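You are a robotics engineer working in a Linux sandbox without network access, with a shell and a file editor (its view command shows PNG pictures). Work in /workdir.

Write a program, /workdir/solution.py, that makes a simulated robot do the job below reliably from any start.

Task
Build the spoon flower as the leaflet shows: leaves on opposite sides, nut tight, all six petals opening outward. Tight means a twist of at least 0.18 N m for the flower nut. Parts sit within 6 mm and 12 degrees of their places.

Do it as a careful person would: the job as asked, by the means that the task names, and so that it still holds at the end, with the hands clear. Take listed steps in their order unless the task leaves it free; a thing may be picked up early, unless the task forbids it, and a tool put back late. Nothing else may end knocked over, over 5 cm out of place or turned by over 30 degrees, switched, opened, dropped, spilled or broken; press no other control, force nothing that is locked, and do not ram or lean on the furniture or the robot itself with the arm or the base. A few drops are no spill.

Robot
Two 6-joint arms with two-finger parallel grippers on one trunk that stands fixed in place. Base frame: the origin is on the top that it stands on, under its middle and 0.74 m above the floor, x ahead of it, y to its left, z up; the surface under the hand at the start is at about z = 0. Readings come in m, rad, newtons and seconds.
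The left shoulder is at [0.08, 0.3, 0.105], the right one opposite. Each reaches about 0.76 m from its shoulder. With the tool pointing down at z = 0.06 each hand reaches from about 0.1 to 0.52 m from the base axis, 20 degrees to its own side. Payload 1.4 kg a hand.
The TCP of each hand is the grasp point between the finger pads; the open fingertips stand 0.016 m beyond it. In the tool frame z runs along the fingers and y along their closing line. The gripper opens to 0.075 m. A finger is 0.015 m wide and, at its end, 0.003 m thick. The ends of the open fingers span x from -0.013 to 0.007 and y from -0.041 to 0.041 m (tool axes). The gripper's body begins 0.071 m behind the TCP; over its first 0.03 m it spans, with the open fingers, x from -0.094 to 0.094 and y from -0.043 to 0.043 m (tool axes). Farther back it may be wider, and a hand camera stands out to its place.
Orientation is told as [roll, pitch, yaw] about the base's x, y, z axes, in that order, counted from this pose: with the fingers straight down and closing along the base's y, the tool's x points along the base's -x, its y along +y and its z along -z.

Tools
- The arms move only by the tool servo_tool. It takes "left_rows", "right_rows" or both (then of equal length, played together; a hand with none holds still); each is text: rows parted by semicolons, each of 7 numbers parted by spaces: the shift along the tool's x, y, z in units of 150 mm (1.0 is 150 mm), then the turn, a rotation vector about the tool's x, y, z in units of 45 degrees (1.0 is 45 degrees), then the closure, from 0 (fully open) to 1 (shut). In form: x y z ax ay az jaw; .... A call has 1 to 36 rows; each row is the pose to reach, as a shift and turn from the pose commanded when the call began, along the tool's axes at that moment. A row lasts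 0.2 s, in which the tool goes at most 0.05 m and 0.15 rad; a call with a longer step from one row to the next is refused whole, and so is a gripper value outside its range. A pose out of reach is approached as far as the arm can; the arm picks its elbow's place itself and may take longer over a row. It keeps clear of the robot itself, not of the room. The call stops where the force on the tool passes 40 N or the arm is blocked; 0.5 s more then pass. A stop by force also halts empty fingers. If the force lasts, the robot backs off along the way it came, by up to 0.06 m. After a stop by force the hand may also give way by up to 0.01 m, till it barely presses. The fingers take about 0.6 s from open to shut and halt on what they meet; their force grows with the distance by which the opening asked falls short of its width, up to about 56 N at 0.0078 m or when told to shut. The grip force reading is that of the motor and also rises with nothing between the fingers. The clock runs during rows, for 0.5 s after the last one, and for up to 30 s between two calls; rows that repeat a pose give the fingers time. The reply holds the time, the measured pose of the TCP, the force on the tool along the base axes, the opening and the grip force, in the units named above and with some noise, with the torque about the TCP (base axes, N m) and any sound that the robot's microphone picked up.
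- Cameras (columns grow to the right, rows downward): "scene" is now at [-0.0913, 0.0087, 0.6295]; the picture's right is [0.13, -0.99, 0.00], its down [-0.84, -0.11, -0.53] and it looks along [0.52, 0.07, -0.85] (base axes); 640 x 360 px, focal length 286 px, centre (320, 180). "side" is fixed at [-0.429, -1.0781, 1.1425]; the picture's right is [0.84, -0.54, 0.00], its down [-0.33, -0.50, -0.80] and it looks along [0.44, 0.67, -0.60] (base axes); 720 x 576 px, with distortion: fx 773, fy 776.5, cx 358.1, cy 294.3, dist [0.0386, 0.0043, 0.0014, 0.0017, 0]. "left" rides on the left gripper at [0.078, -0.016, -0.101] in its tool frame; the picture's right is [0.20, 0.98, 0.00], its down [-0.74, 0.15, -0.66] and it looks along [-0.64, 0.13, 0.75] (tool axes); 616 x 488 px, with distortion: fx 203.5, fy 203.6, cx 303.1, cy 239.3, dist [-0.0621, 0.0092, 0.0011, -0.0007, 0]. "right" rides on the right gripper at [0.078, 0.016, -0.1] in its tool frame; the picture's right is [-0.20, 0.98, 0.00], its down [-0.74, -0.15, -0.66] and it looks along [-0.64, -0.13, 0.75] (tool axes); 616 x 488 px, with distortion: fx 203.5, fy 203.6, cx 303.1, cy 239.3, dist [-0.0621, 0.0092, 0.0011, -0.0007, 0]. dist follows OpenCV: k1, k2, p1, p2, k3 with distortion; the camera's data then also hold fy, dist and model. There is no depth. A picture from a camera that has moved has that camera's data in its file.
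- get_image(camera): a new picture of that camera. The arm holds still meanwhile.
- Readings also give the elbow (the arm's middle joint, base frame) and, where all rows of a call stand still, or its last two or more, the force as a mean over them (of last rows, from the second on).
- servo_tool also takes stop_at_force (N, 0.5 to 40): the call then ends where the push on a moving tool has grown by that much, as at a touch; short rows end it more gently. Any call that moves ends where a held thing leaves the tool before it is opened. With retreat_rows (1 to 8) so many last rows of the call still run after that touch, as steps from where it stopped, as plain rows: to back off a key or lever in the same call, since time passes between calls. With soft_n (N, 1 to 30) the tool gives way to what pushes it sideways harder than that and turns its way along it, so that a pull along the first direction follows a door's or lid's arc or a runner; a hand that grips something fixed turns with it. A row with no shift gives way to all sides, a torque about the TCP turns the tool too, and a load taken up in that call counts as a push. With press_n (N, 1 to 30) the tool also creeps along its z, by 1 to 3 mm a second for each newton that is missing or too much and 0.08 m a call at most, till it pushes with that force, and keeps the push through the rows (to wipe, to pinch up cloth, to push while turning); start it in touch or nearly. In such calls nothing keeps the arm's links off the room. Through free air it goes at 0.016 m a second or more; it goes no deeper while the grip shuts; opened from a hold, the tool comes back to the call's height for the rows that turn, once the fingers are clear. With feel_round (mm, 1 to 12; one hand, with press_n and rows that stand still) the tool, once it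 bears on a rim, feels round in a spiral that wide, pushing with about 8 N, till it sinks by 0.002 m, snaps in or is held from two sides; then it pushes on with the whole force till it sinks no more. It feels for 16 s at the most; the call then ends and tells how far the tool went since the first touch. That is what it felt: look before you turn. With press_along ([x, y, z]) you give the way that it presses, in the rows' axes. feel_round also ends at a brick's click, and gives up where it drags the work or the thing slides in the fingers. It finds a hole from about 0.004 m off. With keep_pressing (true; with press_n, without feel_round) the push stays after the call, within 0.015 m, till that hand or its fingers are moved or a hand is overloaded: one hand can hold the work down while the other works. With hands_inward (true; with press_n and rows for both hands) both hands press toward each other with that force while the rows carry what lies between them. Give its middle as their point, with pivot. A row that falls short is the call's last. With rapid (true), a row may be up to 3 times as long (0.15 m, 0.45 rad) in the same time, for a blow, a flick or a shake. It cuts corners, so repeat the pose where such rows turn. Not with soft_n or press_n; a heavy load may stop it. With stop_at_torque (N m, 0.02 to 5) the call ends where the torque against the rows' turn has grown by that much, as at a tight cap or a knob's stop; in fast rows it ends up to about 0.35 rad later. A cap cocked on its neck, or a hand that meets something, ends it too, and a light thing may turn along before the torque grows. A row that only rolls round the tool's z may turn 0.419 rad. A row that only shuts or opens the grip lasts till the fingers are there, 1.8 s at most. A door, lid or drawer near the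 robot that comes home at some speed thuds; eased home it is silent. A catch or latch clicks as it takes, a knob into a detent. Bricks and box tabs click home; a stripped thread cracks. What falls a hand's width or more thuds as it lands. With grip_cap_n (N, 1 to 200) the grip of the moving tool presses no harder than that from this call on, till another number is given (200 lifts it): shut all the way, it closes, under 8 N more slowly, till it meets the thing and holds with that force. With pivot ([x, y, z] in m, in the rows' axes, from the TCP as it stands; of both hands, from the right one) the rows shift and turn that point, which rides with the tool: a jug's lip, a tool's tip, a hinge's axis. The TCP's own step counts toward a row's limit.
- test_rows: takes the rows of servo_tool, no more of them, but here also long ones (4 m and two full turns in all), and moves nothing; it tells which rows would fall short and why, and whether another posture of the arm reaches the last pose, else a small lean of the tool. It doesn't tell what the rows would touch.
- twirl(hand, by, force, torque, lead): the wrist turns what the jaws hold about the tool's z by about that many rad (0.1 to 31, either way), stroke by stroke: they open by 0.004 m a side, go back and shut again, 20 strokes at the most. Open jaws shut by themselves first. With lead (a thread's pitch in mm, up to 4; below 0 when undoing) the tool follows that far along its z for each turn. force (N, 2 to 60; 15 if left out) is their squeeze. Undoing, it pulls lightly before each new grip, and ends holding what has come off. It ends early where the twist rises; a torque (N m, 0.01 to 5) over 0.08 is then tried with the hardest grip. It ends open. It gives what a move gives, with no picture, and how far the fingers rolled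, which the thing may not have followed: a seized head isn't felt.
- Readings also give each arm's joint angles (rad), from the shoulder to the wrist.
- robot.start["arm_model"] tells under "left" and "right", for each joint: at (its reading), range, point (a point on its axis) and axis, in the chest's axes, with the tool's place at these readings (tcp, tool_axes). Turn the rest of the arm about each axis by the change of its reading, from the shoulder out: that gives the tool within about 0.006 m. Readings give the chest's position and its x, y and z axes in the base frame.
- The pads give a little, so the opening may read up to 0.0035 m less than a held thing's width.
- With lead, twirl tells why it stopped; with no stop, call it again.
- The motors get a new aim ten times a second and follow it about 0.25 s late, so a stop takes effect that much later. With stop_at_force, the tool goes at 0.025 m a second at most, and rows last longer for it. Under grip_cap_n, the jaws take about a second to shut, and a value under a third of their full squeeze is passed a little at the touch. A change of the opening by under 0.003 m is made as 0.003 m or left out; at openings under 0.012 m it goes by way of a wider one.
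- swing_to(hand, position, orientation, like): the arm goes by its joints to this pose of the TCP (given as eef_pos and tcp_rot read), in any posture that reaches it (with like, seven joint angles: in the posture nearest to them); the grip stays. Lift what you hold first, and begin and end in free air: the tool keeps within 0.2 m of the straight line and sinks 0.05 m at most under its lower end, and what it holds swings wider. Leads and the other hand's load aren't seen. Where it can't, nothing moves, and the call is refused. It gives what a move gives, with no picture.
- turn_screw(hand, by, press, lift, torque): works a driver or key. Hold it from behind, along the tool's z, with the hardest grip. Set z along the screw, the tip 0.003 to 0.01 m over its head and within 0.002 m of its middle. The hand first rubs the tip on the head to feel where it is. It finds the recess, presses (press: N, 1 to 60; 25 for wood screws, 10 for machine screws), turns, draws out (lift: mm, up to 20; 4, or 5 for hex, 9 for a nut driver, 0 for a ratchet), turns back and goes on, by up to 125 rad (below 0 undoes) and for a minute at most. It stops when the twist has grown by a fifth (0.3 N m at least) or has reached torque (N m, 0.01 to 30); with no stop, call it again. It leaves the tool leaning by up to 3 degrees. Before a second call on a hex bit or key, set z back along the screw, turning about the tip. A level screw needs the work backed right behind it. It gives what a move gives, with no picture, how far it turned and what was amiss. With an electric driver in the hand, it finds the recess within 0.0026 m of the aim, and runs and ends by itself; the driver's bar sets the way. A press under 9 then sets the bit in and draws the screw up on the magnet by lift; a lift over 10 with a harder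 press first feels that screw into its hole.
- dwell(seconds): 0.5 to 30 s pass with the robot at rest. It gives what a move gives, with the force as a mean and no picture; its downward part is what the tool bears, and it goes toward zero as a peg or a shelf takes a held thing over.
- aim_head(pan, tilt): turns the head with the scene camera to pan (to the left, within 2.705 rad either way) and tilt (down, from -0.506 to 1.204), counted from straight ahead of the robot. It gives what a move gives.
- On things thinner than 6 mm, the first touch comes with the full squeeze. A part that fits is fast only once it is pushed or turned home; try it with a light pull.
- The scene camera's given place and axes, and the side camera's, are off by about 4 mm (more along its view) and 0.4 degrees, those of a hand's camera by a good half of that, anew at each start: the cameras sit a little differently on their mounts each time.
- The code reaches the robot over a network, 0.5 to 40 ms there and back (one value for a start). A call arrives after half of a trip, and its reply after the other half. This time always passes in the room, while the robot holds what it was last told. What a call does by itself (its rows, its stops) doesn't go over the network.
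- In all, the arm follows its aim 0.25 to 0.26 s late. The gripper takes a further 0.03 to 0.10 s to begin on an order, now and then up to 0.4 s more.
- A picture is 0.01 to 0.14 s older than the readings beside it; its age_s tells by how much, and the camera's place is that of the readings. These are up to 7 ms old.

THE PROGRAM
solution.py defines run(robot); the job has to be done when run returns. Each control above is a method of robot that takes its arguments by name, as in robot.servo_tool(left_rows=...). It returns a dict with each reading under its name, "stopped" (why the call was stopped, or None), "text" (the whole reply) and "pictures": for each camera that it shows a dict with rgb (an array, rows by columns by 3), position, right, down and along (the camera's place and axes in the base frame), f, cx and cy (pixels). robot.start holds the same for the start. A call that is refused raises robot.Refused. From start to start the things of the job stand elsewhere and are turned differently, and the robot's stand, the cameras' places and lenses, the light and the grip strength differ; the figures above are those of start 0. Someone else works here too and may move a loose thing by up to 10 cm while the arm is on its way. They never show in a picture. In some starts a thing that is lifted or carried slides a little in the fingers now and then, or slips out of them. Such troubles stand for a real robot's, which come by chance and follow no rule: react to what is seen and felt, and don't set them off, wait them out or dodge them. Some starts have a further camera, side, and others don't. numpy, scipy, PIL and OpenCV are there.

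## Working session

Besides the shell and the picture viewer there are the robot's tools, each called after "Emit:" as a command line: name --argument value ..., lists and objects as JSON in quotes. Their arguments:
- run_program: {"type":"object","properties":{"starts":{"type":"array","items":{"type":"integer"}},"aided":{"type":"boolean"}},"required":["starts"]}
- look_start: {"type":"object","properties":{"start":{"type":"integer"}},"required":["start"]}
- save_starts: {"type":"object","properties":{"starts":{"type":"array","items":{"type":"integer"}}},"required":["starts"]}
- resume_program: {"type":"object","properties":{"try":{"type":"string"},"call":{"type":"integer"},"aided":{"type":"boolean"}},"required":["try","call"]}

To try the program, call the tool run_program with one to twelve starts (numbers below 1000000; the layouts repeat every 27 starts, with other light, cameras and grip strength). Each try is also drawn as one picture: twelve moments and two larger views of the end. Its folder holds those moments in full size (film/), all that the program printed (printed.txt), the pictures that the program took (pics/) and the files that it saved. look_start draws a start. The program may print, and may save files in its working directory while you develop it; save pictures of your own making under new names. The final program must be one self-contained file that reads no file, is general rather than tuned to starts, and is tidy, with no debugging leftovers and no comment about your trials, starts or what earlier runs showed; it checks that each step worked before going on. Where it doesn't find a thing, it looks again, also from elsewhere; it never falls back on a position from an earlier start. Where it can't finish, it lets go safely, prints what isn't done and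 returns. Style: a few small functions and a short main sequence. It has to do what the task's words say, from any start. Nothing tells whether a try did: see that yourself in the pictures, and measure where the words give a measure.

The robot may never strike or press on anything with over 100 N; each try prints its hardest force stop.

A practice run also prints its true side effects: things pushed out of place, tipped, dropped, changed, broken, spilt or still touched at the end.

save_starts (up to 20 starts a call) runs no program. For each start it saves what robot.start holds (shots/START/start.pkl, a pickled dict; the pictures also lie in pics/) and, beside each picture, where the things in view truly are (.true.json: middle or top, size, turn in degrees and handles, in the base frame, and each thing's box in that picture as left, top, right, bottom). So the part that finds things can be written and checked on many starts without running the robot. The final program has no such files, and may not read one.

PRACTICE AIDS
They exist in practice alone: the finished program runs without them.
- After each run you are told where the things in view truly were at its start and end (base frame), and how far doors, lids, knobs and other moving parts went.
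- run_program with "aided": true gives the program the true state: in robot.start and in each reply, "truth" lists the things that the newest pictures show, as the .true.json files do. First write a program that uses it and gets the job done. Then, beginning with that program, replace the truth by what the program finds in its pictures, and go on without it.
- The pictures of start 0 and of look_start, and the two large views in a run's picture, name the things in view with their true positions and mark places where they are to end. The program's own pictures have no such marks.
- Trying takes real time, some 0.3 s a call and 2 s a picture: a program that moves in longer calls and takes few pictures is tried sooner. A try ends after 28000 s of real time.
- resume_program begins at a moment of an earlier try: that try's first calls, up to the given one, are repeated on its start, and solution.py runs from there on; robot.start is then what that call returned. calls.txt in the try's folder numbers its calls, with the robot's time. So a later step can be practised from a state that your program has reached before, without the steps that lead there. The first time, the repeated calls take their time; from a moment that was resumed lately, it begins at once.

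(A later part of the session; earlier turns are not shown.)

```bash
cd /workdir; wc -l src/*.py; ls runs | tail -12
```

```text
   145 src/a_base.py
    95 src/b_camera.py
   137 src/c_shapes.py
   167 src/d_fit.py
   123 src/e_arm.py
   138 src/f_room.py
   138 src/g_world.py
   141 src/h_grasp.py
   213 src/i_find.py
   264 src/j_survey.py
   199 src/k_pick.py
   285 src/l_mount.py
    53 src/m_main.py
  2098 total
056_start71
056_start73
056_start78
057_start101
057_start106
057_start81
057_start82
057_start83
057_start86
057_start88
057_start92
057_start95
```

```bash
cd /workdir; cat src/a_base.py src/m_main.py src/j_survey.py
```

```text
"""Builds the spoon flower of the leaflet."""
import contextlib
import copy
import functools
import itertools
import operator

import cv2
import numpy as np
from scipy import ndimage
from scipy.linalg import block_diag
from scipy.spatial import ConvexHull, cKDTree
from scipy.spatial.transform import Rotation

MM, DEG = 0.001, np.pi / 180
RNG = np.random.default_rng(0)


class Failed(Exception):
    """A step did not work."""


class Blocked(Failed):
    """There is no free way."""


# ---------------------------------------------------------------- poses: 4 x 4 matrices or stacks of them

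def shift(x=0.0, y=0.0, z=0.0):
    xyz = np.stack(np.broadcast_arrays(x, y, z), -1)
    T = np.tile(np.eye(4), xyz.shape[:-1] + (1, 1))
    T[..., :3, 3] = xyz
    return T


def turn(axis, angle):
    i, j = {"x": (1, 2), "y": (2, 0), "z": (0, 1)}[axis]
    T = np.tile(np.eye(4), np.shape(angle) + (1, 1))
    T[..., i, i] = T[..., j, j] = np.cos(angle)
    T[..., j, i], T[..., i, j] = np.sin(angle), -np.sin(angle)
    return T


def twist(v):
    """The pose with shift v[:3] and rotation vector v[3:]."""
    T = shift(*v[:3])
    T[:3, :3] = Rotation.from_rotvec(v[3:]).as_matrix()
    return T


def untwist(T):
    return np.r_[T[:3, 3], Rotation.from_matrix(T[:3, :3]).as_rotvec()]


def adjoint(T):
    """The matrix that turns small twists in that frame into twists in the base frame."""
    R = T[:3, :3]
    return np.block([[R, np.cross(T[:3, 3], R.T).T], [np.zeros((3, 3)), R]])


def apply(T, points):
    return np.atleast_2d(points) @ np.swapaxes(T[..., :3, :3], -1, -2) + T[..., None, :3, 3]


def unit(v):
    return v / (np.linalg.norm(v, axis=-1, keepdims=True) + 1e-12)


def wrap(angle, period=2 * np.pi):
    return (angle + period / 2) % period - period / 2


def heading(v):
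    return np.arctan2(v[..., 1], v[..., 0])


inv, norm, first = np.linalg.inv, np.linalg.norm, operator.itemgetter(0)
DOWN = turn("y", np.pi)


def pointing(yaw, tilt):
    """A hand with level closing line whose fingers lean from straight down toward yaw."""
    return turn("z", yaw) @ turn("y", -np.asarray(tilt)) @ DOWN


# ---------------------------------------------------------------- kinematics

SHOULDER = {"left": np.array([0.06, 0.3, 0.105]), "right": np.array([0.06, -0.3, 0.105])}
LINKS = [shift(x=0.02), shift(z=0.264), shift(-0.06, 0, 0.245), shift(z=0.074), shift(), shift(0.044, 0, 0.1662)]
AXES = "zyyyxz"
LOW = np.array([-2.5, -1.535, 0.55, -1.535, -1.42, -2.059])
HIGH = np.array([2.5, 2.059, 3.054, 1.535, 1.42, 2.059])
LINK_WEIGHED, LINK_MASSES = np.array([1, 2, 4, 5]), np.array([1.4, 1, 0.8, 0.8])
LINK_CENTRES = np.array([(0, 0, 0.13, 1), (-0.03, 0, 0.12, 1), (0, 0, 0, 1), (0.015, 0, 0.08, 1)])


def frames(side, q):
    """The frames of the six joints and of the tool."""
    T, out = shift(*SHOULDER[side]), []
    for j in range(6):
        out.append(T @ turn(AXES[j], q[..., j]))
        T = out[-1] @ LINKS[j]
    return out + [T]


def forward(side, q):
    return frames(side, q)[-1]


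def backward(side, T):
    """Joint angles for tool poses; out of reach they lie outside the limits."""
    wrist = (T @ inv(LINKS[5]))[..., :3, 3] - SHOULDER[side]
    base = heading(wrist)
    M = turn("z", -base) @ T
    pitch = wrap(np.arctan2(M[..., 0, 2], M[..., 2, 2]) - 2) + 2
    r = np.hypot(wrist[..., 0], wrist[..., 1]) - 0.02 - 0.074 * np.sin(pitch)
    z = wrist[..., 2] - 0.074 * np.cos(pitch)
    upper, fore = 0.264, np.hypot(0.245, 0.06)
    bend = np.arccos(np.clip((r * r + z * z - upper ** 2 - fore ** 2) / (2 * upper * fore), -1, 1))
    lean = np.arctan2(r, z) - np.arctan2(fore * np.sin(bend), upper + fore * np.cos(bend))
    elbow = bend + np.arctan2(0.06, 0.245)
    return np.stack([base, lean, elbow, pitch - lean - elbow, -np.arcsin(np.clip(M[..., 1, 2], -1, 1)),
                     np.arctan2(M[..., 1, 0], M[..., 1, 1])], -1)


def slack(q):
    """How far the joints are from their limits, and the wrist from the first joint's axis."""
    lean, fore, pitch = np.moveaxis(np.cumsum(q[..., 1:4], -1), -1, 0)
    radius = 0.02 + 0.264 * np.sin(lean) + 0.245 * np.sin(fore) - 0.06 * np.cos(fore) + 0.074 * np.sin(pitch)
    return np.minimum(np.minimum(q - LOW, HIGH - q).min(-1), 5 * (radius - 0.06))


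def jacobian(side, q):
    """The twist of the hand for each joint."""
    return np.array([adjoint(F)[:, 3 + "xyz".index(axis)] for F, axis in zip(frames(side, q), AXES)]).T


def sag(side, q):
    """The pattern in which the joints give under the arm's weight."""
    F = np.stack(frames(side, q)[:6], -3)
    lever = (F[..., None, LINK_WEIGHED, :2, :] @ LINK_CENTRES[..., None])[..., 0] - F[..., None, :2, 3]
    moment = (lever * (LINK_MASSES * (np.arange(6)[:, None] <= LINK_WEIGHED))[..., None]).sum(-2)
    axis = np.stack([F[..., j, :2, "xyz".index(AXES[j])] for j in range(6)], -2)
    torque = 9.81 * (axis[..., 1] * moment[..., 0] - axis[..., 0] * moment[..., 1])
    return torque * np.array([0, 0.05, 0.1, 0.25, 0.7, 0]) * DEG
# ---------------------------------------------------------------- the job

def review(world, steps):
    """Looks which of these steps are done."""
    for step in steps:
        confirm(world, step, world.stand.T @ world.built[step] if step in world.built else world.seat(step))


def free_hands(world):
    """Sets down what the hands still hold and draws them back."""
    for arm in world.arms:
        part = world.held(arm)
        if part and arm.gap < 1.2 * MM:
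            world.parts.remove(part)
        elif part:
            put_away(world, arm)
    for arm in world.arms:
        world.park(arm)


def build(world):
    """Takes the steps that are left, in the leaflet's order."""
    if LEAF not in world.built:
        choose_sides(world)
    for part in world.parts[len(FIXTURES):]:
        if ease(world, part, later=True) < min(ease(world, part) - MM, -2 * MM):    # the flower would shut it off
            relocate(world, part, world.left, grasps(part.kind)[0], later=True)
    for step in range(len(STEPS)):
        if step not in world.built:
            mount(world, step)
        if step == NUT and not world.tight:
            tighten(world)
    review(world, range(NUT + 1, len(STEPS) - 1))


def run(robot):
    world = World(robot)
    for attempt in range(10):
        try:
            if world.end is None:
                wake(world)
            free_hands(world)
            survey(world)
            review(world, world.to_do()[:attempt > 0])
            build(world)
        except (Failed, robot.Refused) as trouble:
            print(f"Trouble: {trouble}.")
        if not world.to_do():
            break
    with contextlib.suppress(Failed, robot.Refused):
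        free_hands(world)
    undone = [f"{STEPS[step][0]} (step {step + 1})" for step in world.to_do()] + ["tightening the nut"] * (not world.tight)
    print("Not done: " + ", ".join(undone) if undone else "The flower is built.")
# ---------------------------------------------------------------- looking over the bench

def bench_end(view):
    """The y of the bench's left end."""
    cells = grid((-0.05, 0.5), (-0.2, 1.1), (0, 0), 4 * MM)[:, :, 0]
    pixels = view.project(cells)
    tone, shown = sample(tones(view), pixels), view.shows(pixels)
    usual = np.median(tone[shown & (abs(cells) < 0.2).all(-1)], 0)
    bare = shown & (abs(tone - usual) < [0.55, 0.1, 0.15]).all(-1)
    label = cv2.connectedComponents(bare.astype(np.uint8))[1]
    bare &= np.bincount(label.ravel())[label] > 400
    return cells[0, np.flatnonzero(bare.sum(0) > 8)[-1], 1]


def wake(world):
    """Lifts both hands and finds the bench's end, which the left arm may hide in any one picture."""
    world.robot.aim_head(pan=0.4, tilt=1.05)
    views = [world.look()]
    for arm in world.arms:
        if abs(arm.q[0]) > 0.4:         # turned aside, it may reach past the bench, so it first draws in
            arm.travel(np.r_[arm.q[0], np.array([-15, 107, 85]) * DEG, arm.q[4:]])
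        arm.travel(FOLDED + [arm.q[0].clip(-0.4, 0.4), 0, 0, 0, 0, 0])
    views.append(world.look())
    world.left.travel(FOLDED - [0.4, 0, 0, 0, 0, 0])
    world.end = max(bench_end(view) for view in views + [world.look()])


def outlooks(arm, points, distances, rises):
    """Random hand poses in reach, and their cameras, that look down on one of the points from those distances and slopes."""
    def draw(low, high):
        return RNG.uniform(low, high, 30000)

    camera = (shift(*RNG.choice(points, 30000).T) @ turn("z", draw(-np.pi, np.pi)) @ turn("y", np.arccos(-draw(*rises)))
              @ shift(z=-np.exp(draw(*np.log(distances)))) @ turn("z", draw(-np.pi, np.pi))
              @ turn("x", draw(-0.3, 0.7)) @ turn("y", draw(-0.7, 0.7)))
    camera = camera[slack(arm.joints(camera @ inv(arm.mount()))) > 0.12]
    return camera @ inv(arm.mount()), camera


def in_sight(arm, cameras, targets, margin):
    """Which targets lie in the picture of each camera pose, by that margin beside the arm's own hand."""
    P = apply(inv(cameras), targets)
    shown = (abs(P[..., :2]) + 2 * margin < [1.3, 1.05] * P[..., 2:]).all(-1)
    for solid in hand_solids(arm.gap):
        shown[shown] = ~solid.hides(arm.mount()[:3, 3], apply(arm.mount(), P[shown]), margin)
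    return shown


def lookouts(world, arm, targets, count, covered, height):
    """Hand poses that show the targets from near by, above all those that are little covered so far."""
    hand, camera = outlooks(arm, targets, (height - 0.07, 0.42), (0.7, 1))
    q, eye = arm.joints(hand), camera[:, :3, 3]
    good = np.flatnonzero((camera[:, 2, 2] < -0.55) & (abs(eye[:, 2] - height) < 0.09) & (hand[:, 2, 3] > height - 0.11))[:2500]
    good = good[world.space(arm, alone=True).clearance(q[good], arm.gap) > 15 * MM]
    q, hand, eye = q[good], hand[good], eye[good, None]
    worth = in_sight(arm, camera[good], targets, 5 * MM) * eye[..., 2] / np.maximum(norm(targets - eye, axis=-1), height) ** 5
    chosen = []
    for _ in range(count if len(good) else 0):
        best = np.log(20 + covered + worth).sum(1).argmax()
        chosen.append(best)
        covered += worth[best]
        worth[norm(eye - eye[best], axis=(1, 2)) < 0.08] *= 0.2
    return hand[sorted(chosen, key=lambda i: q[i, 5])]


def tour(world, counts, height, used=()):
    """So many pictures of the work place by each hand's camera, from about that height, to add to those already used."""
    targets = grid((0.02, 0.62), (world.end - 0.76, world.end), (0, 0), 0.05).reshape(-1, 3)
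    targets = targets[cKDTree(world.clutter).query(targets)[0] > 0.02]
    views, covered = [], np.zeros(len(targets))
    for view in used:
        covered += view.shows(view.project(targets)) * view.eye[2] / np.maximum(norm(targets - view.eye, axis=1), height) ** 5
    for arm, count in zip((world.right, world.left), counts):
        for T in lookouts(world, arm, targets, count, covered, height):
            with contextlib.suppress(Failed):
                world.move(arm, T)
                views.append(world.look(arm))
        world.park(arm)
    return views


def high_tour(world):
    """A tour on which the hands keep above all that may stand on the bench."""
    for arm in world.arms:
        world.park(arm)
    top = world.stand.shape.points[:, 2].max() + 6 * MM
    world.unseen = [[(0.26, -2, 0), (2, 2, top)], [(0.54, -2, 0), (2, 2, 0.28)]]
    return tour(world, (10, 13), 0.27)


def viewpoint(space, point, eyes, rises, size):
    """The hand pose from which the camera adds most to what these eyes tell of a thing of that size at the point.
    It looks down at a slope between the rises. Returns the doubt that is left and the pose."""
    def told(eye):
        ray = unit(point - eye)
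        return (np.eye(3) - ray[:, :, None] * ray[:, None]) / np.maximum(norm(point - eye, axis=1), 0.1 + size)[:, None, None] ** 2

    arm = space.arm
    hand, camera = outlooks(arm, [point], (0.09 + size, 0.5), rises)
    good = in_sight(arm, camera, point, 20 * MM)[:, 0]
    hand, eye = hand[good], camera[good, :3, 3]
    doubt = np.trace(inv(told(np.reshape(eyes, (-1, 3))).sum(0) + told(eye) + 5 * np.eye(3)), axis1=1, axis2=2)
    for some in np.array_split(np.argsort(doubt), 1 + len(doubt) // 100):
        sight = point + unit(eye[some] - point)[:, None] * np.arange(size, 0.09 + size, 2 * MM)[:, None]
        some = some[space.tree.query(sight)[0].min(1) > 3 * MM]
        for i in some[space.clearance(arm.joints(hand[some]), arm.gap) > 10 * MM]:
            if apart(np.c_[np.linspace(point, eye[i], 60), np.zeros(60)], space.other) > 3 * MM:
                return doubt[i], hand[i]
    return np.inf, None


def look_closer(world, point, count, rises, size, used=()):
    """Near pictures of a point from different sides, and from others than those already used."""
    views = []
    for _ in range(count):
        eyes = [view.eye for view in [*used, *views]]
        doubt, T, arm = min(((*viewpoint(world.space(arm, alone=True), point, eyes, rises, size), arm) for arm in world.arms),
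                            key=first)
        with contextlib.suppress(Failed):
            if T is not None:
                world.move(arm, T)
                if apart(np.c_[np.linspace(point, (T @ arm.mount())[:3, 3], 30), np.full(30, size)], world.space(arm).other) < 0:
                    world.park(world.other(arm))
                views.append(world.look(arm))
    return views


def find_fixtures(world, views):
    """Finds the stand and the boards, and by them the errors of the arms. The boards are much alike, so both ways are tried."""
    def score(kind, T):
        return np.concatenate([evidence(SHAPES[kind], T, view, 2)[2] for view in views]).mean()

    votes, poses, trials = Votes(views, world.end), [], []
    for kind in FIXTURES:
        places = [p for p in votes.peaks(kind, 8) if all(norm(p[:2] - T[:2, 3]) > 0.1 for T in poses)]
        T, merit = max((guess(votes, kind, 0, p, yaw) for p in places for yaw in (0, np.pi / 2)),
                       key=lambda each: each[1], default=(None, 0))
        if merit < 0.15:
            raise Failed(f"the {kind} is not in sight")
        poses.append(T)
    for reaches in (50, 40, 30, 24, 18), (24, 18):
        things = [Part(kind, T) for kind, T in zip(FIXTURES, poses)]
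        calibrate(world, views, things, reaches + (12, 8, 4, 3, 2))
        for thing in things:
            thing.score, thing.T = max(((score(thing.kind, T), T) for T in thing.T @ turn("z", [0, np.pi])), key=first)
        trials.append(things)
        poses = [things[k].T for k in (0, 2, 1)]
    things = max(trials, key=lambda things: sum(thing.score for thing in things))
    calibrate(world, views, things, (18, 12, 8, 6, 4, 3, 2, 2))
    if min(score(thing.kind, thing.T) for thing in things) < 0.42:
        raise Failed("the pictures of the stand and the boards do not agree")
    return things


def missing(world, kind):
    return sum(STEPS[step][0] == kind for step in world.to_do()) - len(world.loose(kind))


def find_parts(world, votes, kind, places, earlier):
    """Adds the missing parts of a kind that lie at these places or where they were seen earlier.
    Doubtful ones are looked at again from near by."""
    def is_new(part, others):
        alike = [apply(p.T, p.shape.skin) for p in others if p.kind == "stand" or KINDS[p.kind][0] == KINDS[kind][0]]
        skin = apply(part.T, part.shape.skin)
        return (cKDTree(np.vstack(alike)).query(skin)[0] < 4 * MM).mean() < 0.35 and skin[:, 2].mean() > 0 > skin[:, 2].min() - 0.03

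    def by_score(parts):
        return sorted(parts, key=lambda part: -part.score)

    def away(place, parts):
        return all(norm(place - part.middle) > 0.025 for part in parts if part.kind == kind)

    found = []
    guesses = [examine(votes, kind, part.middle, [part.T]) for part in earlier if part.kind == kind and away(part.middle, world.parts)]
    guesses += [examine(votes, kind, place) for place in places if away(place, world.parts + votes.checked)]
    for part in by_score(guesses):
        if sum(each.score > 0.52 for each in found) < missing(world, kind) and part.score > 0.28 and is_new(part, world.parts + found):
            if part.score < 0.62:
                for view in look_closer(world, part.middle, 2, (0.55, 1), 0.04):
                    votes.add(view)
                part = examine(votes, kind, part.middle, [part.T], 3)
                if part.score < 0.36:
                    votes.checked.append(part)
            if all(norm(part.middle - each.middle) > 0.01 for each in found):
                found.append(part)
    for part in by_score(found):
        if missing(world, kind) and part.score > 0.42 and is_new(part, world.parts):
            world.parts.append(part)


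def find_loose(world, votes, earlier):
    """Finds the parts for the steps that are left. While some are missing, it looks from further places."""
    for attempt in range(3):
        for view in tour(world, (3, 8), 0.19, votes.views):
            votes.add(view)
        for kind in "holder", "petal", "leaf", "sleeve", "disc", "nut":
            if missing(world, kind):
                find_parts(world, votes, kind, votes.peaks(kind, 2 * len(world.loose(kind)) + 2 * missing(world, kind) + 6 + 6 * attempt), earlier)
        if missing(world, "petal"):
            find_parts(world, votes, "petal", votes.tiles(), [])
        if len(world.parts) == len(FIXTURES) + len(world.to_do()):
            break


def flats(stand, views):
    """How far the stem's flats are turned in the stand's frame, by the steps in tone across the stem."""
    turns, cells = np.arange(-30, 30) * DEG, grid((0, 0), (-7 * MM, 7 * MM), (0.135, 0.166), 0.1 * MM)[0]
    merit = np.zeros(len(turns))
    for view in views:
        eye = apply(inv(stand), view.eye)[0]
        strip = sample(tones(view), view.project(apply(stand @ turn("z", heading(eye)), cells)))
        step = np.sqrt(np.median(norm(np.gradient(ndimage.uniform_filter1d(strip, 30, 1), axis=0), axis=-1), 1))
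        step -= ndimage.gaussian_filter1d(step, 8)
        angles = wrap(turns - heading(eye), np.pi / 3)[:, None] + np.array([-90, -30, 30, 90]) * DEG
        corners = np.sin(angles) / (1 / (4.65 * MM) - np.cos(angles) / norm(eye[:2]))
        alone = np.minimum(np.diff(corners, prepend=-1), np.diff(corners, append=1)).clip(max=MM) / (2 * MM) + 0.5
        shifts = np.linspace(-MM, MM, 21)[:, None, None]
        merit += (alone * np.interp(corners + shifts, cells[:, 0, 1], step)).sum(-1).max(0)
    return turns[merit.argmax()]


def by_leaves(stand, votes):
    """How far the stand is turned in its frame, by where the pictures show its leaves."""
    turns, skin = np.arange(-180, 180, 2) * DEG, stand.shape.skin
    blades = skin[(norm(skin[:, :2], axis=1) > 0.035) & (abs(skin[:, 2] - 0.1) < 0.055)][::20]
    points = apply(stand.T @ turn("z", turns), blades)
    seen = [vote(view, points, view.colours) for view in votes.views]
    return turns[sum(weight * (label == list(COLOURS).index("green")) for label, weight in seen).sum(1).argmax()]


def level(part):
    """Takes a part that seems nearly to lie as it would on level ground to do just that."""
    up = turn("y", pitch_of(part) * DEG)[2, :3]
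    lean = np.cross(up, part.T[2, :3])
    if norm(lean) * np.ptp(part.shape.points, axis=0).max() < 4 * MM:
        part.T = part.T @ shift(*part.shape.middle) @ twist(np.r_[0, 0, 0, lean]) @ shift(*-part.shape.middle)


def survey(world):
    """Looks over the bench and finds the stand, the loose parts and all that is in the way."""
    stand, known, views = world.stand, world.stand.T, high_tour(world)
    things = find_fixtures(world, views)
    votes = Votes(views, world.end)
    world.end = votes.bench_end()
    stand.T = shift(*things[0].T[:2, 3]) @ turn("z", heading(stand.T[:3, 0]))
    if LEAF in world.built:
        stand.T = stand.T @ turn("z", by_leaves(stand, votes))
    earlier, world.parts = world.parts, [stand] + things[1:]
    world.clutter = clutter(views, world.parts, world.end)
    votes.discount(world.clutter)
    world.unseen = [[(-2, -2, 0), (2, 2, 0.045)]]       # till the loose parts are known, the hands keep above them
    find_loose(world, votes, earlier)
    near = look_closer(world, apply(stand.T, [0, 0, 0.16])[0], 4, (0.1, 0.6), 0.035 if HOLDER in world.built else 0.012)
    world.unseen = []
    calibrate(world, votes.views + near, world.parts, (12, 10, 8, 6, 4, 3, 2, 2, 1.5))
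    for part in world.parts[len(FIXTURES):]:
        level(part)
    yaw = heading(stand.T[:3, 0])
    if LEAF not in world.built:
        yaw = wrap(yaw + flats(stand.T, near) + np.pi / 2, np.pi / 3) - np.pi / 2
    stand.T = shift(*stand.T[:3, 3]) @ turn("z", yaw)
    if LEAF in world.built and (abs(untwist(inv(known) @ stand.T)) < np.repeat([3 * MM, 10 * DEG], 3)).all():
        stand.T = known
    world.clutter = clutter(views, world.parts, world.end)
```

```bash
cd /workdir; cat src/g_world.py src/k_pick.py
```

```text
# ---------------------------------------------------------------- what is known of the bench

FOLDED = np.array([0, -20, 75, 80, 0, 0]) * DEG
FIXTURES = "stand", "stem board", "petal board"
# The steps of the leaflet: the part, its height on the stand in mm and its turn in degrees.
STEPS = [("sleeve", 20, 0), ("leaf", 56, 0), ("sleeve", 68, 0), ("leaf", 104, 180), ("sleeve", 116, 0), ("holder", 152, 0),
         ("disc", 170, 0), ("nut", 185, 0)] + [("petal", 156.8, yaw) for yaw in (0, 120, 240, 60, 180, 300)]
LEAF, HOLDER, NUT = 1, 5, 7


class Part:
    def __init__(self, kind, T, score=1.0):
        self.kind, self.shape, self.T, self.score = kind, SHAPES[kind], T, score
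        self.arm, self.hold, self.width = None, None, None
        self.spread = np.array([0.03, 0.03, 1e-4, 1e-4, 1e-4, 0.2] if kind in FIXTURES else [5 * MM] * 3 + [0.1] * 3)

    @property
    def middle(self):
        return apply(self.T, self.shape.middle)[0]

    def load(self):
        """Balls that cover the part, in the frame of the hand that holds it."""
        points = apply(self.hold, thin(self.shape.skin, 5 * MM))
        return np.c_[points, np.full(len(points), MM)]


class World:
    def __init__(self, robot):
        self.robot, self.left, self.right = robot, Arm(robot, "left"), Arm(robot, "right")
        self.arms, self.parts, self.end = (self.left, self.right), [], None
        self.built, self.tight = {}, False                      # for each step done, its part's pose on the stand
        self.stand = Part("stand", turn("z", -np.pi / 2))       # its x is the way that the first leaf points
        self.clutter, self.unseen = np.array([[0, 0, -1.0]]), []    # points on other things; boxes that are not yet looked into

    def other(self, arm):
        return self.right if arm is self.left else self.left

    def look(self, arm=None):
        """A picture by the arm's camera, or else by the head's."""
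        camera, balls = arm.side if arm else "scene", [np.r_[np.minimum(TRUNK, [9, 9, 9, 45 * MM]), POSTS]]
        for each in self.arms:
            hand, links = body(each, each.q, each.gap)
            balls += [links + [0, 0, 0, 10 * MM]] + ([] if each is arm else [hand + [0, 0, 0, 3 * MM]])
        return View(self.robot.get_image(camera=camera)["pictures"][camera], arm, np.vstack(balls))

    def loose(self, kind):
        return [part for part in self.parts if part.kind == kind]

    def to_do(self):
        return [step for step in range(len(STEPS)) if step not in self.built]

    def seat(self, step):
        """Where the part of a step belongs."""
        kind, height, yaw = STEPS[step]
        if kind == "petal":
            holder = self.built.get(HOLDER, np.eye(4))
            return self.stand.T @ turn("z", heading(holder[:3, 0]) + yaw * DEG) @ shift(21 * MM, 0, height * MM)
        return self.stand.T @ turn("z", yaw * DEG) @ shift(z=height * MM)

    def record(self, step, T):
        """Notes that the part of a step sits on the stand in that pose, or for None that it does not."""
        self.built.pop(step, None)
        if T is not None:
            self.built[step] = inv(self.stand.T) @ T
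        self.stand.shape = SHAPES["stand"]
        for k, pose in self.built.items():
            self.stand.shape = self.stand.shape.joined(SHAPES[STEPS[k][0]], pose)

    def held(self, arm):
        return next((part for part in self.parts if part.arm is arm), None)

    def space(self, arm, without=(), alone=False, later=False):
        """The arm's free space. Alone, the other arm is taken to be parked; later, the flower to be finished."""
        for part in self.parts:
            if part.arm:
                part.T = part.arm.pose @ part.hold
        things = [part for part in self.parts if part.arm is not arm and part not in without]
        things += [Part(STEPS[step][0], self.seat(step)) for step in self.to_do() if later]
        points = np.vstack([self.clutter] + [apply(part.T, part.shape.skin) for part in things])
        other = self.other(arm)
        hand, links = body(other, self.folded(other)[0] if alone else other.q, other.gap)
        return Space(arm, hand, links, points, self.unseen + self.room(), self.end)

    def room(self):
        """Boxes around the timber rack past the bench's end and its bracket, and what lies behind and far to the right."""
        x = self.stand.T[0, 3]
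        return [[(-2, self.end + 0.045, 0.205), (2, 2, 2)], [(x + 0.13, self.end + 0.017, 0.16), (x + 0.178, 2, 0.21)],
                [(-2, -2, -2), (-0.35, 2, 2)], [(-2, -2, -2), (2, -0.8, 2)]]

    def follow(self, arm, goal):
        """Takes the arm to these joint angles along a free way."""
        part, space = self.held(arm), self.space(arm)
        load = part and part.load()
        for q in space.route(arm.q, goal, arm.gap, load):
            arm.travel(q, functools.partial(space.clearance, gap=arm.gap, load=load))

    def make_room(self, arm, poses):
        """Sends the other arm off if it is in the way of these hand poses."""
        q, part = arm.joints(poses), self.held(arm)
        with_it, alone = (self.space(arm, alone=alone).clearance(q, arm.gap, part and part.load()) for alone in (False, True))
        if (with_it < np.minimum(alone, 10 * MM)).any():
            self.park(self.other(arm))

    def move(self, arm, T):
        """Takes the hand to a pose, if need be after sending the other arm off."""
        self.make_room(arm, T)
        try:
            self.follow(arm, arm.joints(T))
        except Blocked:
            self.park(self.other(arm))
            self.follow(arm, arm.joints(T))

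    def open(self, arm, gap):
        """Sets the empty fingers to that gap, if need be after drawing back from what is near."""
        space = self.space(arm)
        if min(space.clearance(arm.q, each) for each in np.linspace(arm.gap, gap, 8)) < 3 * MM:
            self.park(arm)
        arm.grip(gap)

    def folded(self, arm):
        """Joint angles for parking. The first are turned away from the other arm as far as the bench's end allows."""
        away, sign = (np.clip((self.end - 0.345) / 0.22, 0, 0.44), 1) if arm is self.left else (0.44, -1)
        return FOLDED + np.outer([away, 0.17, 0, -0.17], [sign, 0, 0, 0, 0, 0])

    def fold(self, arm):
        folded = self.folded(arm)
        self.follow(arm, folded[np.minimum(self.space(arm).clearance(folded, arm.gap), 0.02).argmax()])

    def park(self, arm):
        """Folds the arm up. If the other one hems it in and is itself in free air, that goes first."""
        other, part = self.other(arm), self.held(self.other(arm))
        try:
            self.fold(arm)
        except Blocked:
            if part and self.space(other).clearance(other.q, other.gap, part.load()) < 4 * MM:
                raise
            self.fold(other)
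            self.fold(arm)
# ---------------------------------------------------------------- picking parts up

FORCE, UP, BACK = 40, shift(z=LIFT), shift(z=-LIFT)


def check_hold(arm, part):
    if not -4.5 * MM < arm.gap - part.width < 2.5 * MM:
        raise Failed(f"the {part.kind} is not in the {arm.side} hand as it should be")


def close_on(world, arm, part, pose, width):
    """From close by, looks whether the part is still there, and shuts the hand on it in that pose."""
    start, giver = arm.pose, part.arm
    arm.settle(start, 1.5 * MM)
    screens = [(hand_solids(giver.gap), giver.pose)] if giver else []
    spread = [3 * MM] * 3 + [3 * DEG] * 3 if giver else [4 * MM, 4 * MM, 1.5 * MM, 1e-4, 1e-4, 8 * DEG]
    views, frame = [world.look(arm)], shift(*part.middle)
    T, met = max((fit(part.shape, part.T, views, spread, reaches + (4, 3, 2, 2, 1.5), screens, frame=frame)
                  for reaches in ((), (14, 8))), key=lambda each: each[1].mean())
    if met.mean() < 0.25:
        raise Failed(f"the {part.kind} is no longer where it was")
    goal = T @ pose
    near = shift(*unit((start - part.T @ pose)[:3, 3]) * 9 * MM) @ goal
    arm.glide(start, near, 4 * MM)
    arm.settle(near, 1.2 * MM, 5)
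    arm.glide(near, goal)
    if norm((arm.pose - goal)[:3, 3]) > 2 * MM:
        arm.settle(goal, 2 * MM, 4)
    x, _, z = (inv(arm.pose) @ goal)[:3, 3]
    arm.grip(0, 200 if part.kind == "petal" else FORCE)
    part.arm, part.hold, part.width = arm, shift(x, 0, z) @ inv(pose), width
    check_hold(arm, part)


def take(world, arm, part, choice):
    """Picks a part off the bench with the best of these grasps."""
    goal = part.T @ choice.poses[0]
    world.open(arm, choice.width + SPARE)
    world.make_room(arm, goal)
    world.move(arm, UP @ goal)
    arm.settle(UP @ goal, 1.5 * MM)
    close_on(world, arm, part, choice.poses[0], choice.width)
    arm.glide(arm.pose, shift(z=0.045) @ goal, 8 * MM)
    check_hold(arm, part)


def put(world, arm, place):
    """Sets the part that the arm holds down in that pose."""
    part = world.held(arm)
    goal = shift(z=0.5 * MM) @ place @ inv(part.hold)
    world.make_room(arm, goal)
    world.move(arm, UP @ goal)
    arm.settle(UP @ goal, 1.5 * MM)
    arm.glide(UP @ goal, goal, 3 * MM)
    part.arm, part.T = None, shift(*(arm.pose - goal)[:2, 3]) @ place
    arm.grip(part.width + SPARE)
    arm.glide(goal, UP @ goal, 8 * MM)


def relocate(world, part, taker, wanted, later=False):
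    helper, choice, place = better_place(world, part, taker, wanted, later)
    take(world, helper, part, choice)
    put(world, helper, place)


def pick_up(world, arm, part, wanted):
    """Picks a part up with one of the wanted grasps; if need be, it is first put in a better place."""
    for _ in range(3):
        choice = to_pick(world.space(arm, [part], alone=True), part.T, wanted, MM)
        if len(choice.poses):
            return take(world, arm, part, choice)
        relocate(world, part, arm, wanted)
    raise Failed(f"the {part.kind} cannot be picked up as it has to be")


@functools.cache
def offers():
    """Easy poses of the right hand between the two arms."""
    batches = (forward("right", q[slack(q) > 15 * DEG]) for q in RNG.uniform(LOW, HIGH, (20, 20000, 6)))
    return np.concatenate([poses[(abs(poses[:, :3, 3] - [0.28, 0, 0.21]) < [0.17, 0.3, 0.13]).all(1)] for poses in batches])


def beside(pose, width, wanted):
    """The wanted grasps that the left hand can take while the right one holds the part in that pose."""
    left, right = hand_balls("left", wanted.width + SPARE), hand_balls("right", width + SPARE)
    for balls in left, right:
        balls[2 * len(FINGER_BALLS):, 3] += 6 * MM
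    room = apart(carry(wanted.poses, left), carry(pose, right)) - 3 * MM
    reached = (slack(backward("left", offers()[:300, None] @ inv(pose) @ wanted.poses)) > 15 * DEG).mean(0)
    return wanted.rated(np.minimum(room, (reached - 0.015) * 0.1), 0)


def meeting(world, part, wanted):
    """The best pose in which the right hand can hold the part out: its merit, the pose, and the left hand's grasp and width."""
    T, which = RNG.choice(offers(), 20000) @ part.hold, RNG.integers(len(wanted.poses), size=20000)
    hands = [(world.right, T @ inv(part.hold), part.width + SPARE), (world.left, T @ wanted.poses[which], wanted.width + SPARE)]
    good = np.flatnonzero(slack(world.left.joints(hands[1][1])) > 10 * DEG)[:500]
    room, bodies = [], []
    for arm, poses, gap in hands:
        stations = [(poses[good], gap), (poses[good] @ BACK, gap)]
        room.append(room_along(world.space(arm, [part], alone=True), stations))
        pieces = [body(arm, arm.joints(poses), gap) for poses, _ in stations]
        balls = np.concatenate([each for hand, links in pieces for each in (hand, links + BERTH)], 1)
        bodies.append(balls[:, balls[0, :, 3] > 0.012])
    room = np.min(room + [apart(*bodies) - 10 * MM], 0)
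    merit = np.minimum(room, 12 * MM) + wanted.merit[which[good]] - T[good, 2, 3] / 50 - (room < 2 * MM)
    best = good[merit.argmax()]
    return merit.max(), T[best], wanted.poses[which[best]], wanted.width


def hand_over(world, part, wishes):
    """Passes a part from the right hand to the left one."""
    left, right = world.arms
    wishes = [beside(inv(part.hold), part.width, wanted) for wanted in wishes]
    merit, T, pose, width = max((meeting(world, part, wanted) for wanted in wishes if len(wanted.poses)), key=first, default=[-1] * 4)
    if merit < -0.5:
        raise Failed(f"no room to hand the {part.kind} over")
    world.open(left, width + SPARE)
    giving, gap = T @ inv(part.hold), part.width + SPARE
    world.move(right, giving)
    right.settle(giving, 1.5 * MM)
    part.T = right.pose @ part.hold
    world.follow(left, left.joints(part.T @ pose @ BACK))
    left.settle(part.T @ pose @ BACK, 1.5 * MM)
    close_on(world, left, part, pose, width)
    right.grip(gap)
    right.glide(giving, giving @ BACK, 6 * MM)


def swung(T, pad, degrees):
    """The poses of a held part that has swung between the pads."""
    return pad @ turn("y", np.array(degrees) * DEG) @ inv(pad) @ T


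def inspect(world, part):
    """Shows the part in the left hand to the right camera from several sides, to learn how it lies between the pads."""
    left, right = world.arms
    mirror = np.diag([1, -1, 1, 1])
    poses = RNG.choice(mirror @ offers() @ mirror, 400)
    middles = apply(poses @ part.hold, part.shape.middle)[:, 0]
    room = world.space(left, alone=True).clearance(left.joints(poses), left.gap, part.load())
    pose = poses[(5 * np.minimum(room, 0.03) - norm(middles - [0.25, -0.1, 0.08], axis=1)).argmax()]
    world.move(left, pose)
    left.settle(pose, 1)
    views, T = [world.look(left)], left.pose @ part.hold
    for _ in range(3):
        post = viewpoint(world.space(right), apply(T, part.shape.middle)[0], [view.eye for view in views], (0.2, 1), 0.04)[1]
        with contextlib.suppress(Blocked):
            if post is not None:
                world.follow(right, right.joints(post))
                views.append(world.look(right))
    pad = left.pose @ PAD
    options = dict(views=views, spread=[2 * MM] * 3 + [6 * DEG] * 3, reaches=(8, 5, 5, 4, 3, 2, 2, 1.5, 1.5),
                   screens=[(hand_solids(left.gap), left.pose)], frame=pad)
    T = best_fit(part.shape, swung(T, pad, range(-48, 49, 12)), **options)[0]
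    T, met = search(part.shape, T, **options)
    if met.mean() < 0.35:
        raise Failed(f"the {part.kind} is not seen in the left hand")
    part.hold = inv(left.pose) @ T


@functools.lru_cache(8)
def first_grasp(world, kind, pitch, wanted):
    """The arm that is to pick a part up, and its grasps: the left one if it can at once hold it as wanted."""
    choice = from_above(kind, pitch, wanted)
    if len(choice.poses):
        return world.left, choice
    choice = from_above(kind, pitch, grasps(kind, "other")[0])
    fitting = np.array([beside(pose, choice.width, wanted).best for pose in choice.poses]).clip(min=-1)
    return world.right, choice.rated(fitting - fitting.max(initial=-0.5) + 4 * MM, 0)


def fetch(world, kind, wishes):
    """Gets the handiest part of that kind into the left hand, held as in one of the wishes."""
    plans = []
    for part in world.loose(kind):
        spaces, movable = {arm: world.space(arm, [part], alone=True) for arm in world.arms}, ease(world, part)
        for wanted in wishes:
            arm, choice = first_grasp(world, kind, pitch_of(part), wanted)
            if len(choice.poses):
                merit = max(to_pick(spaces[arm], part.T, choice, MM).best, movable - 0.05, -1) + wanted.best
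                plans.append((merit - 0.06 * (arm is world.right), part, arm, choice))
    if not plans:
        raise Failed(f"there is no {kind} that can be taken")
    _, part, arm, choice = max(plans, key=first)
    pick_up(world, arm, part, choice)
    if arm is world.right:
        hand_over(world, part, wishes)
    return part


def put_away(world, arm):
    """Sets down what the arm still holds, wherever there is room."""
    part = world.held(arm)
    space, held = world.space(arm, alone=True), Grasps(inv(part.hold)[None], np.zeros(1), part.width)
    for place in free_places(space, part.kind, KINDS[part.kind][1][:1], 1.5):
        if to_pick(space, place, held, 1.5 * MM).best > -1:
            return put(world, arm, place)
    raise Failed(f"no place for the {part.kind}")
```

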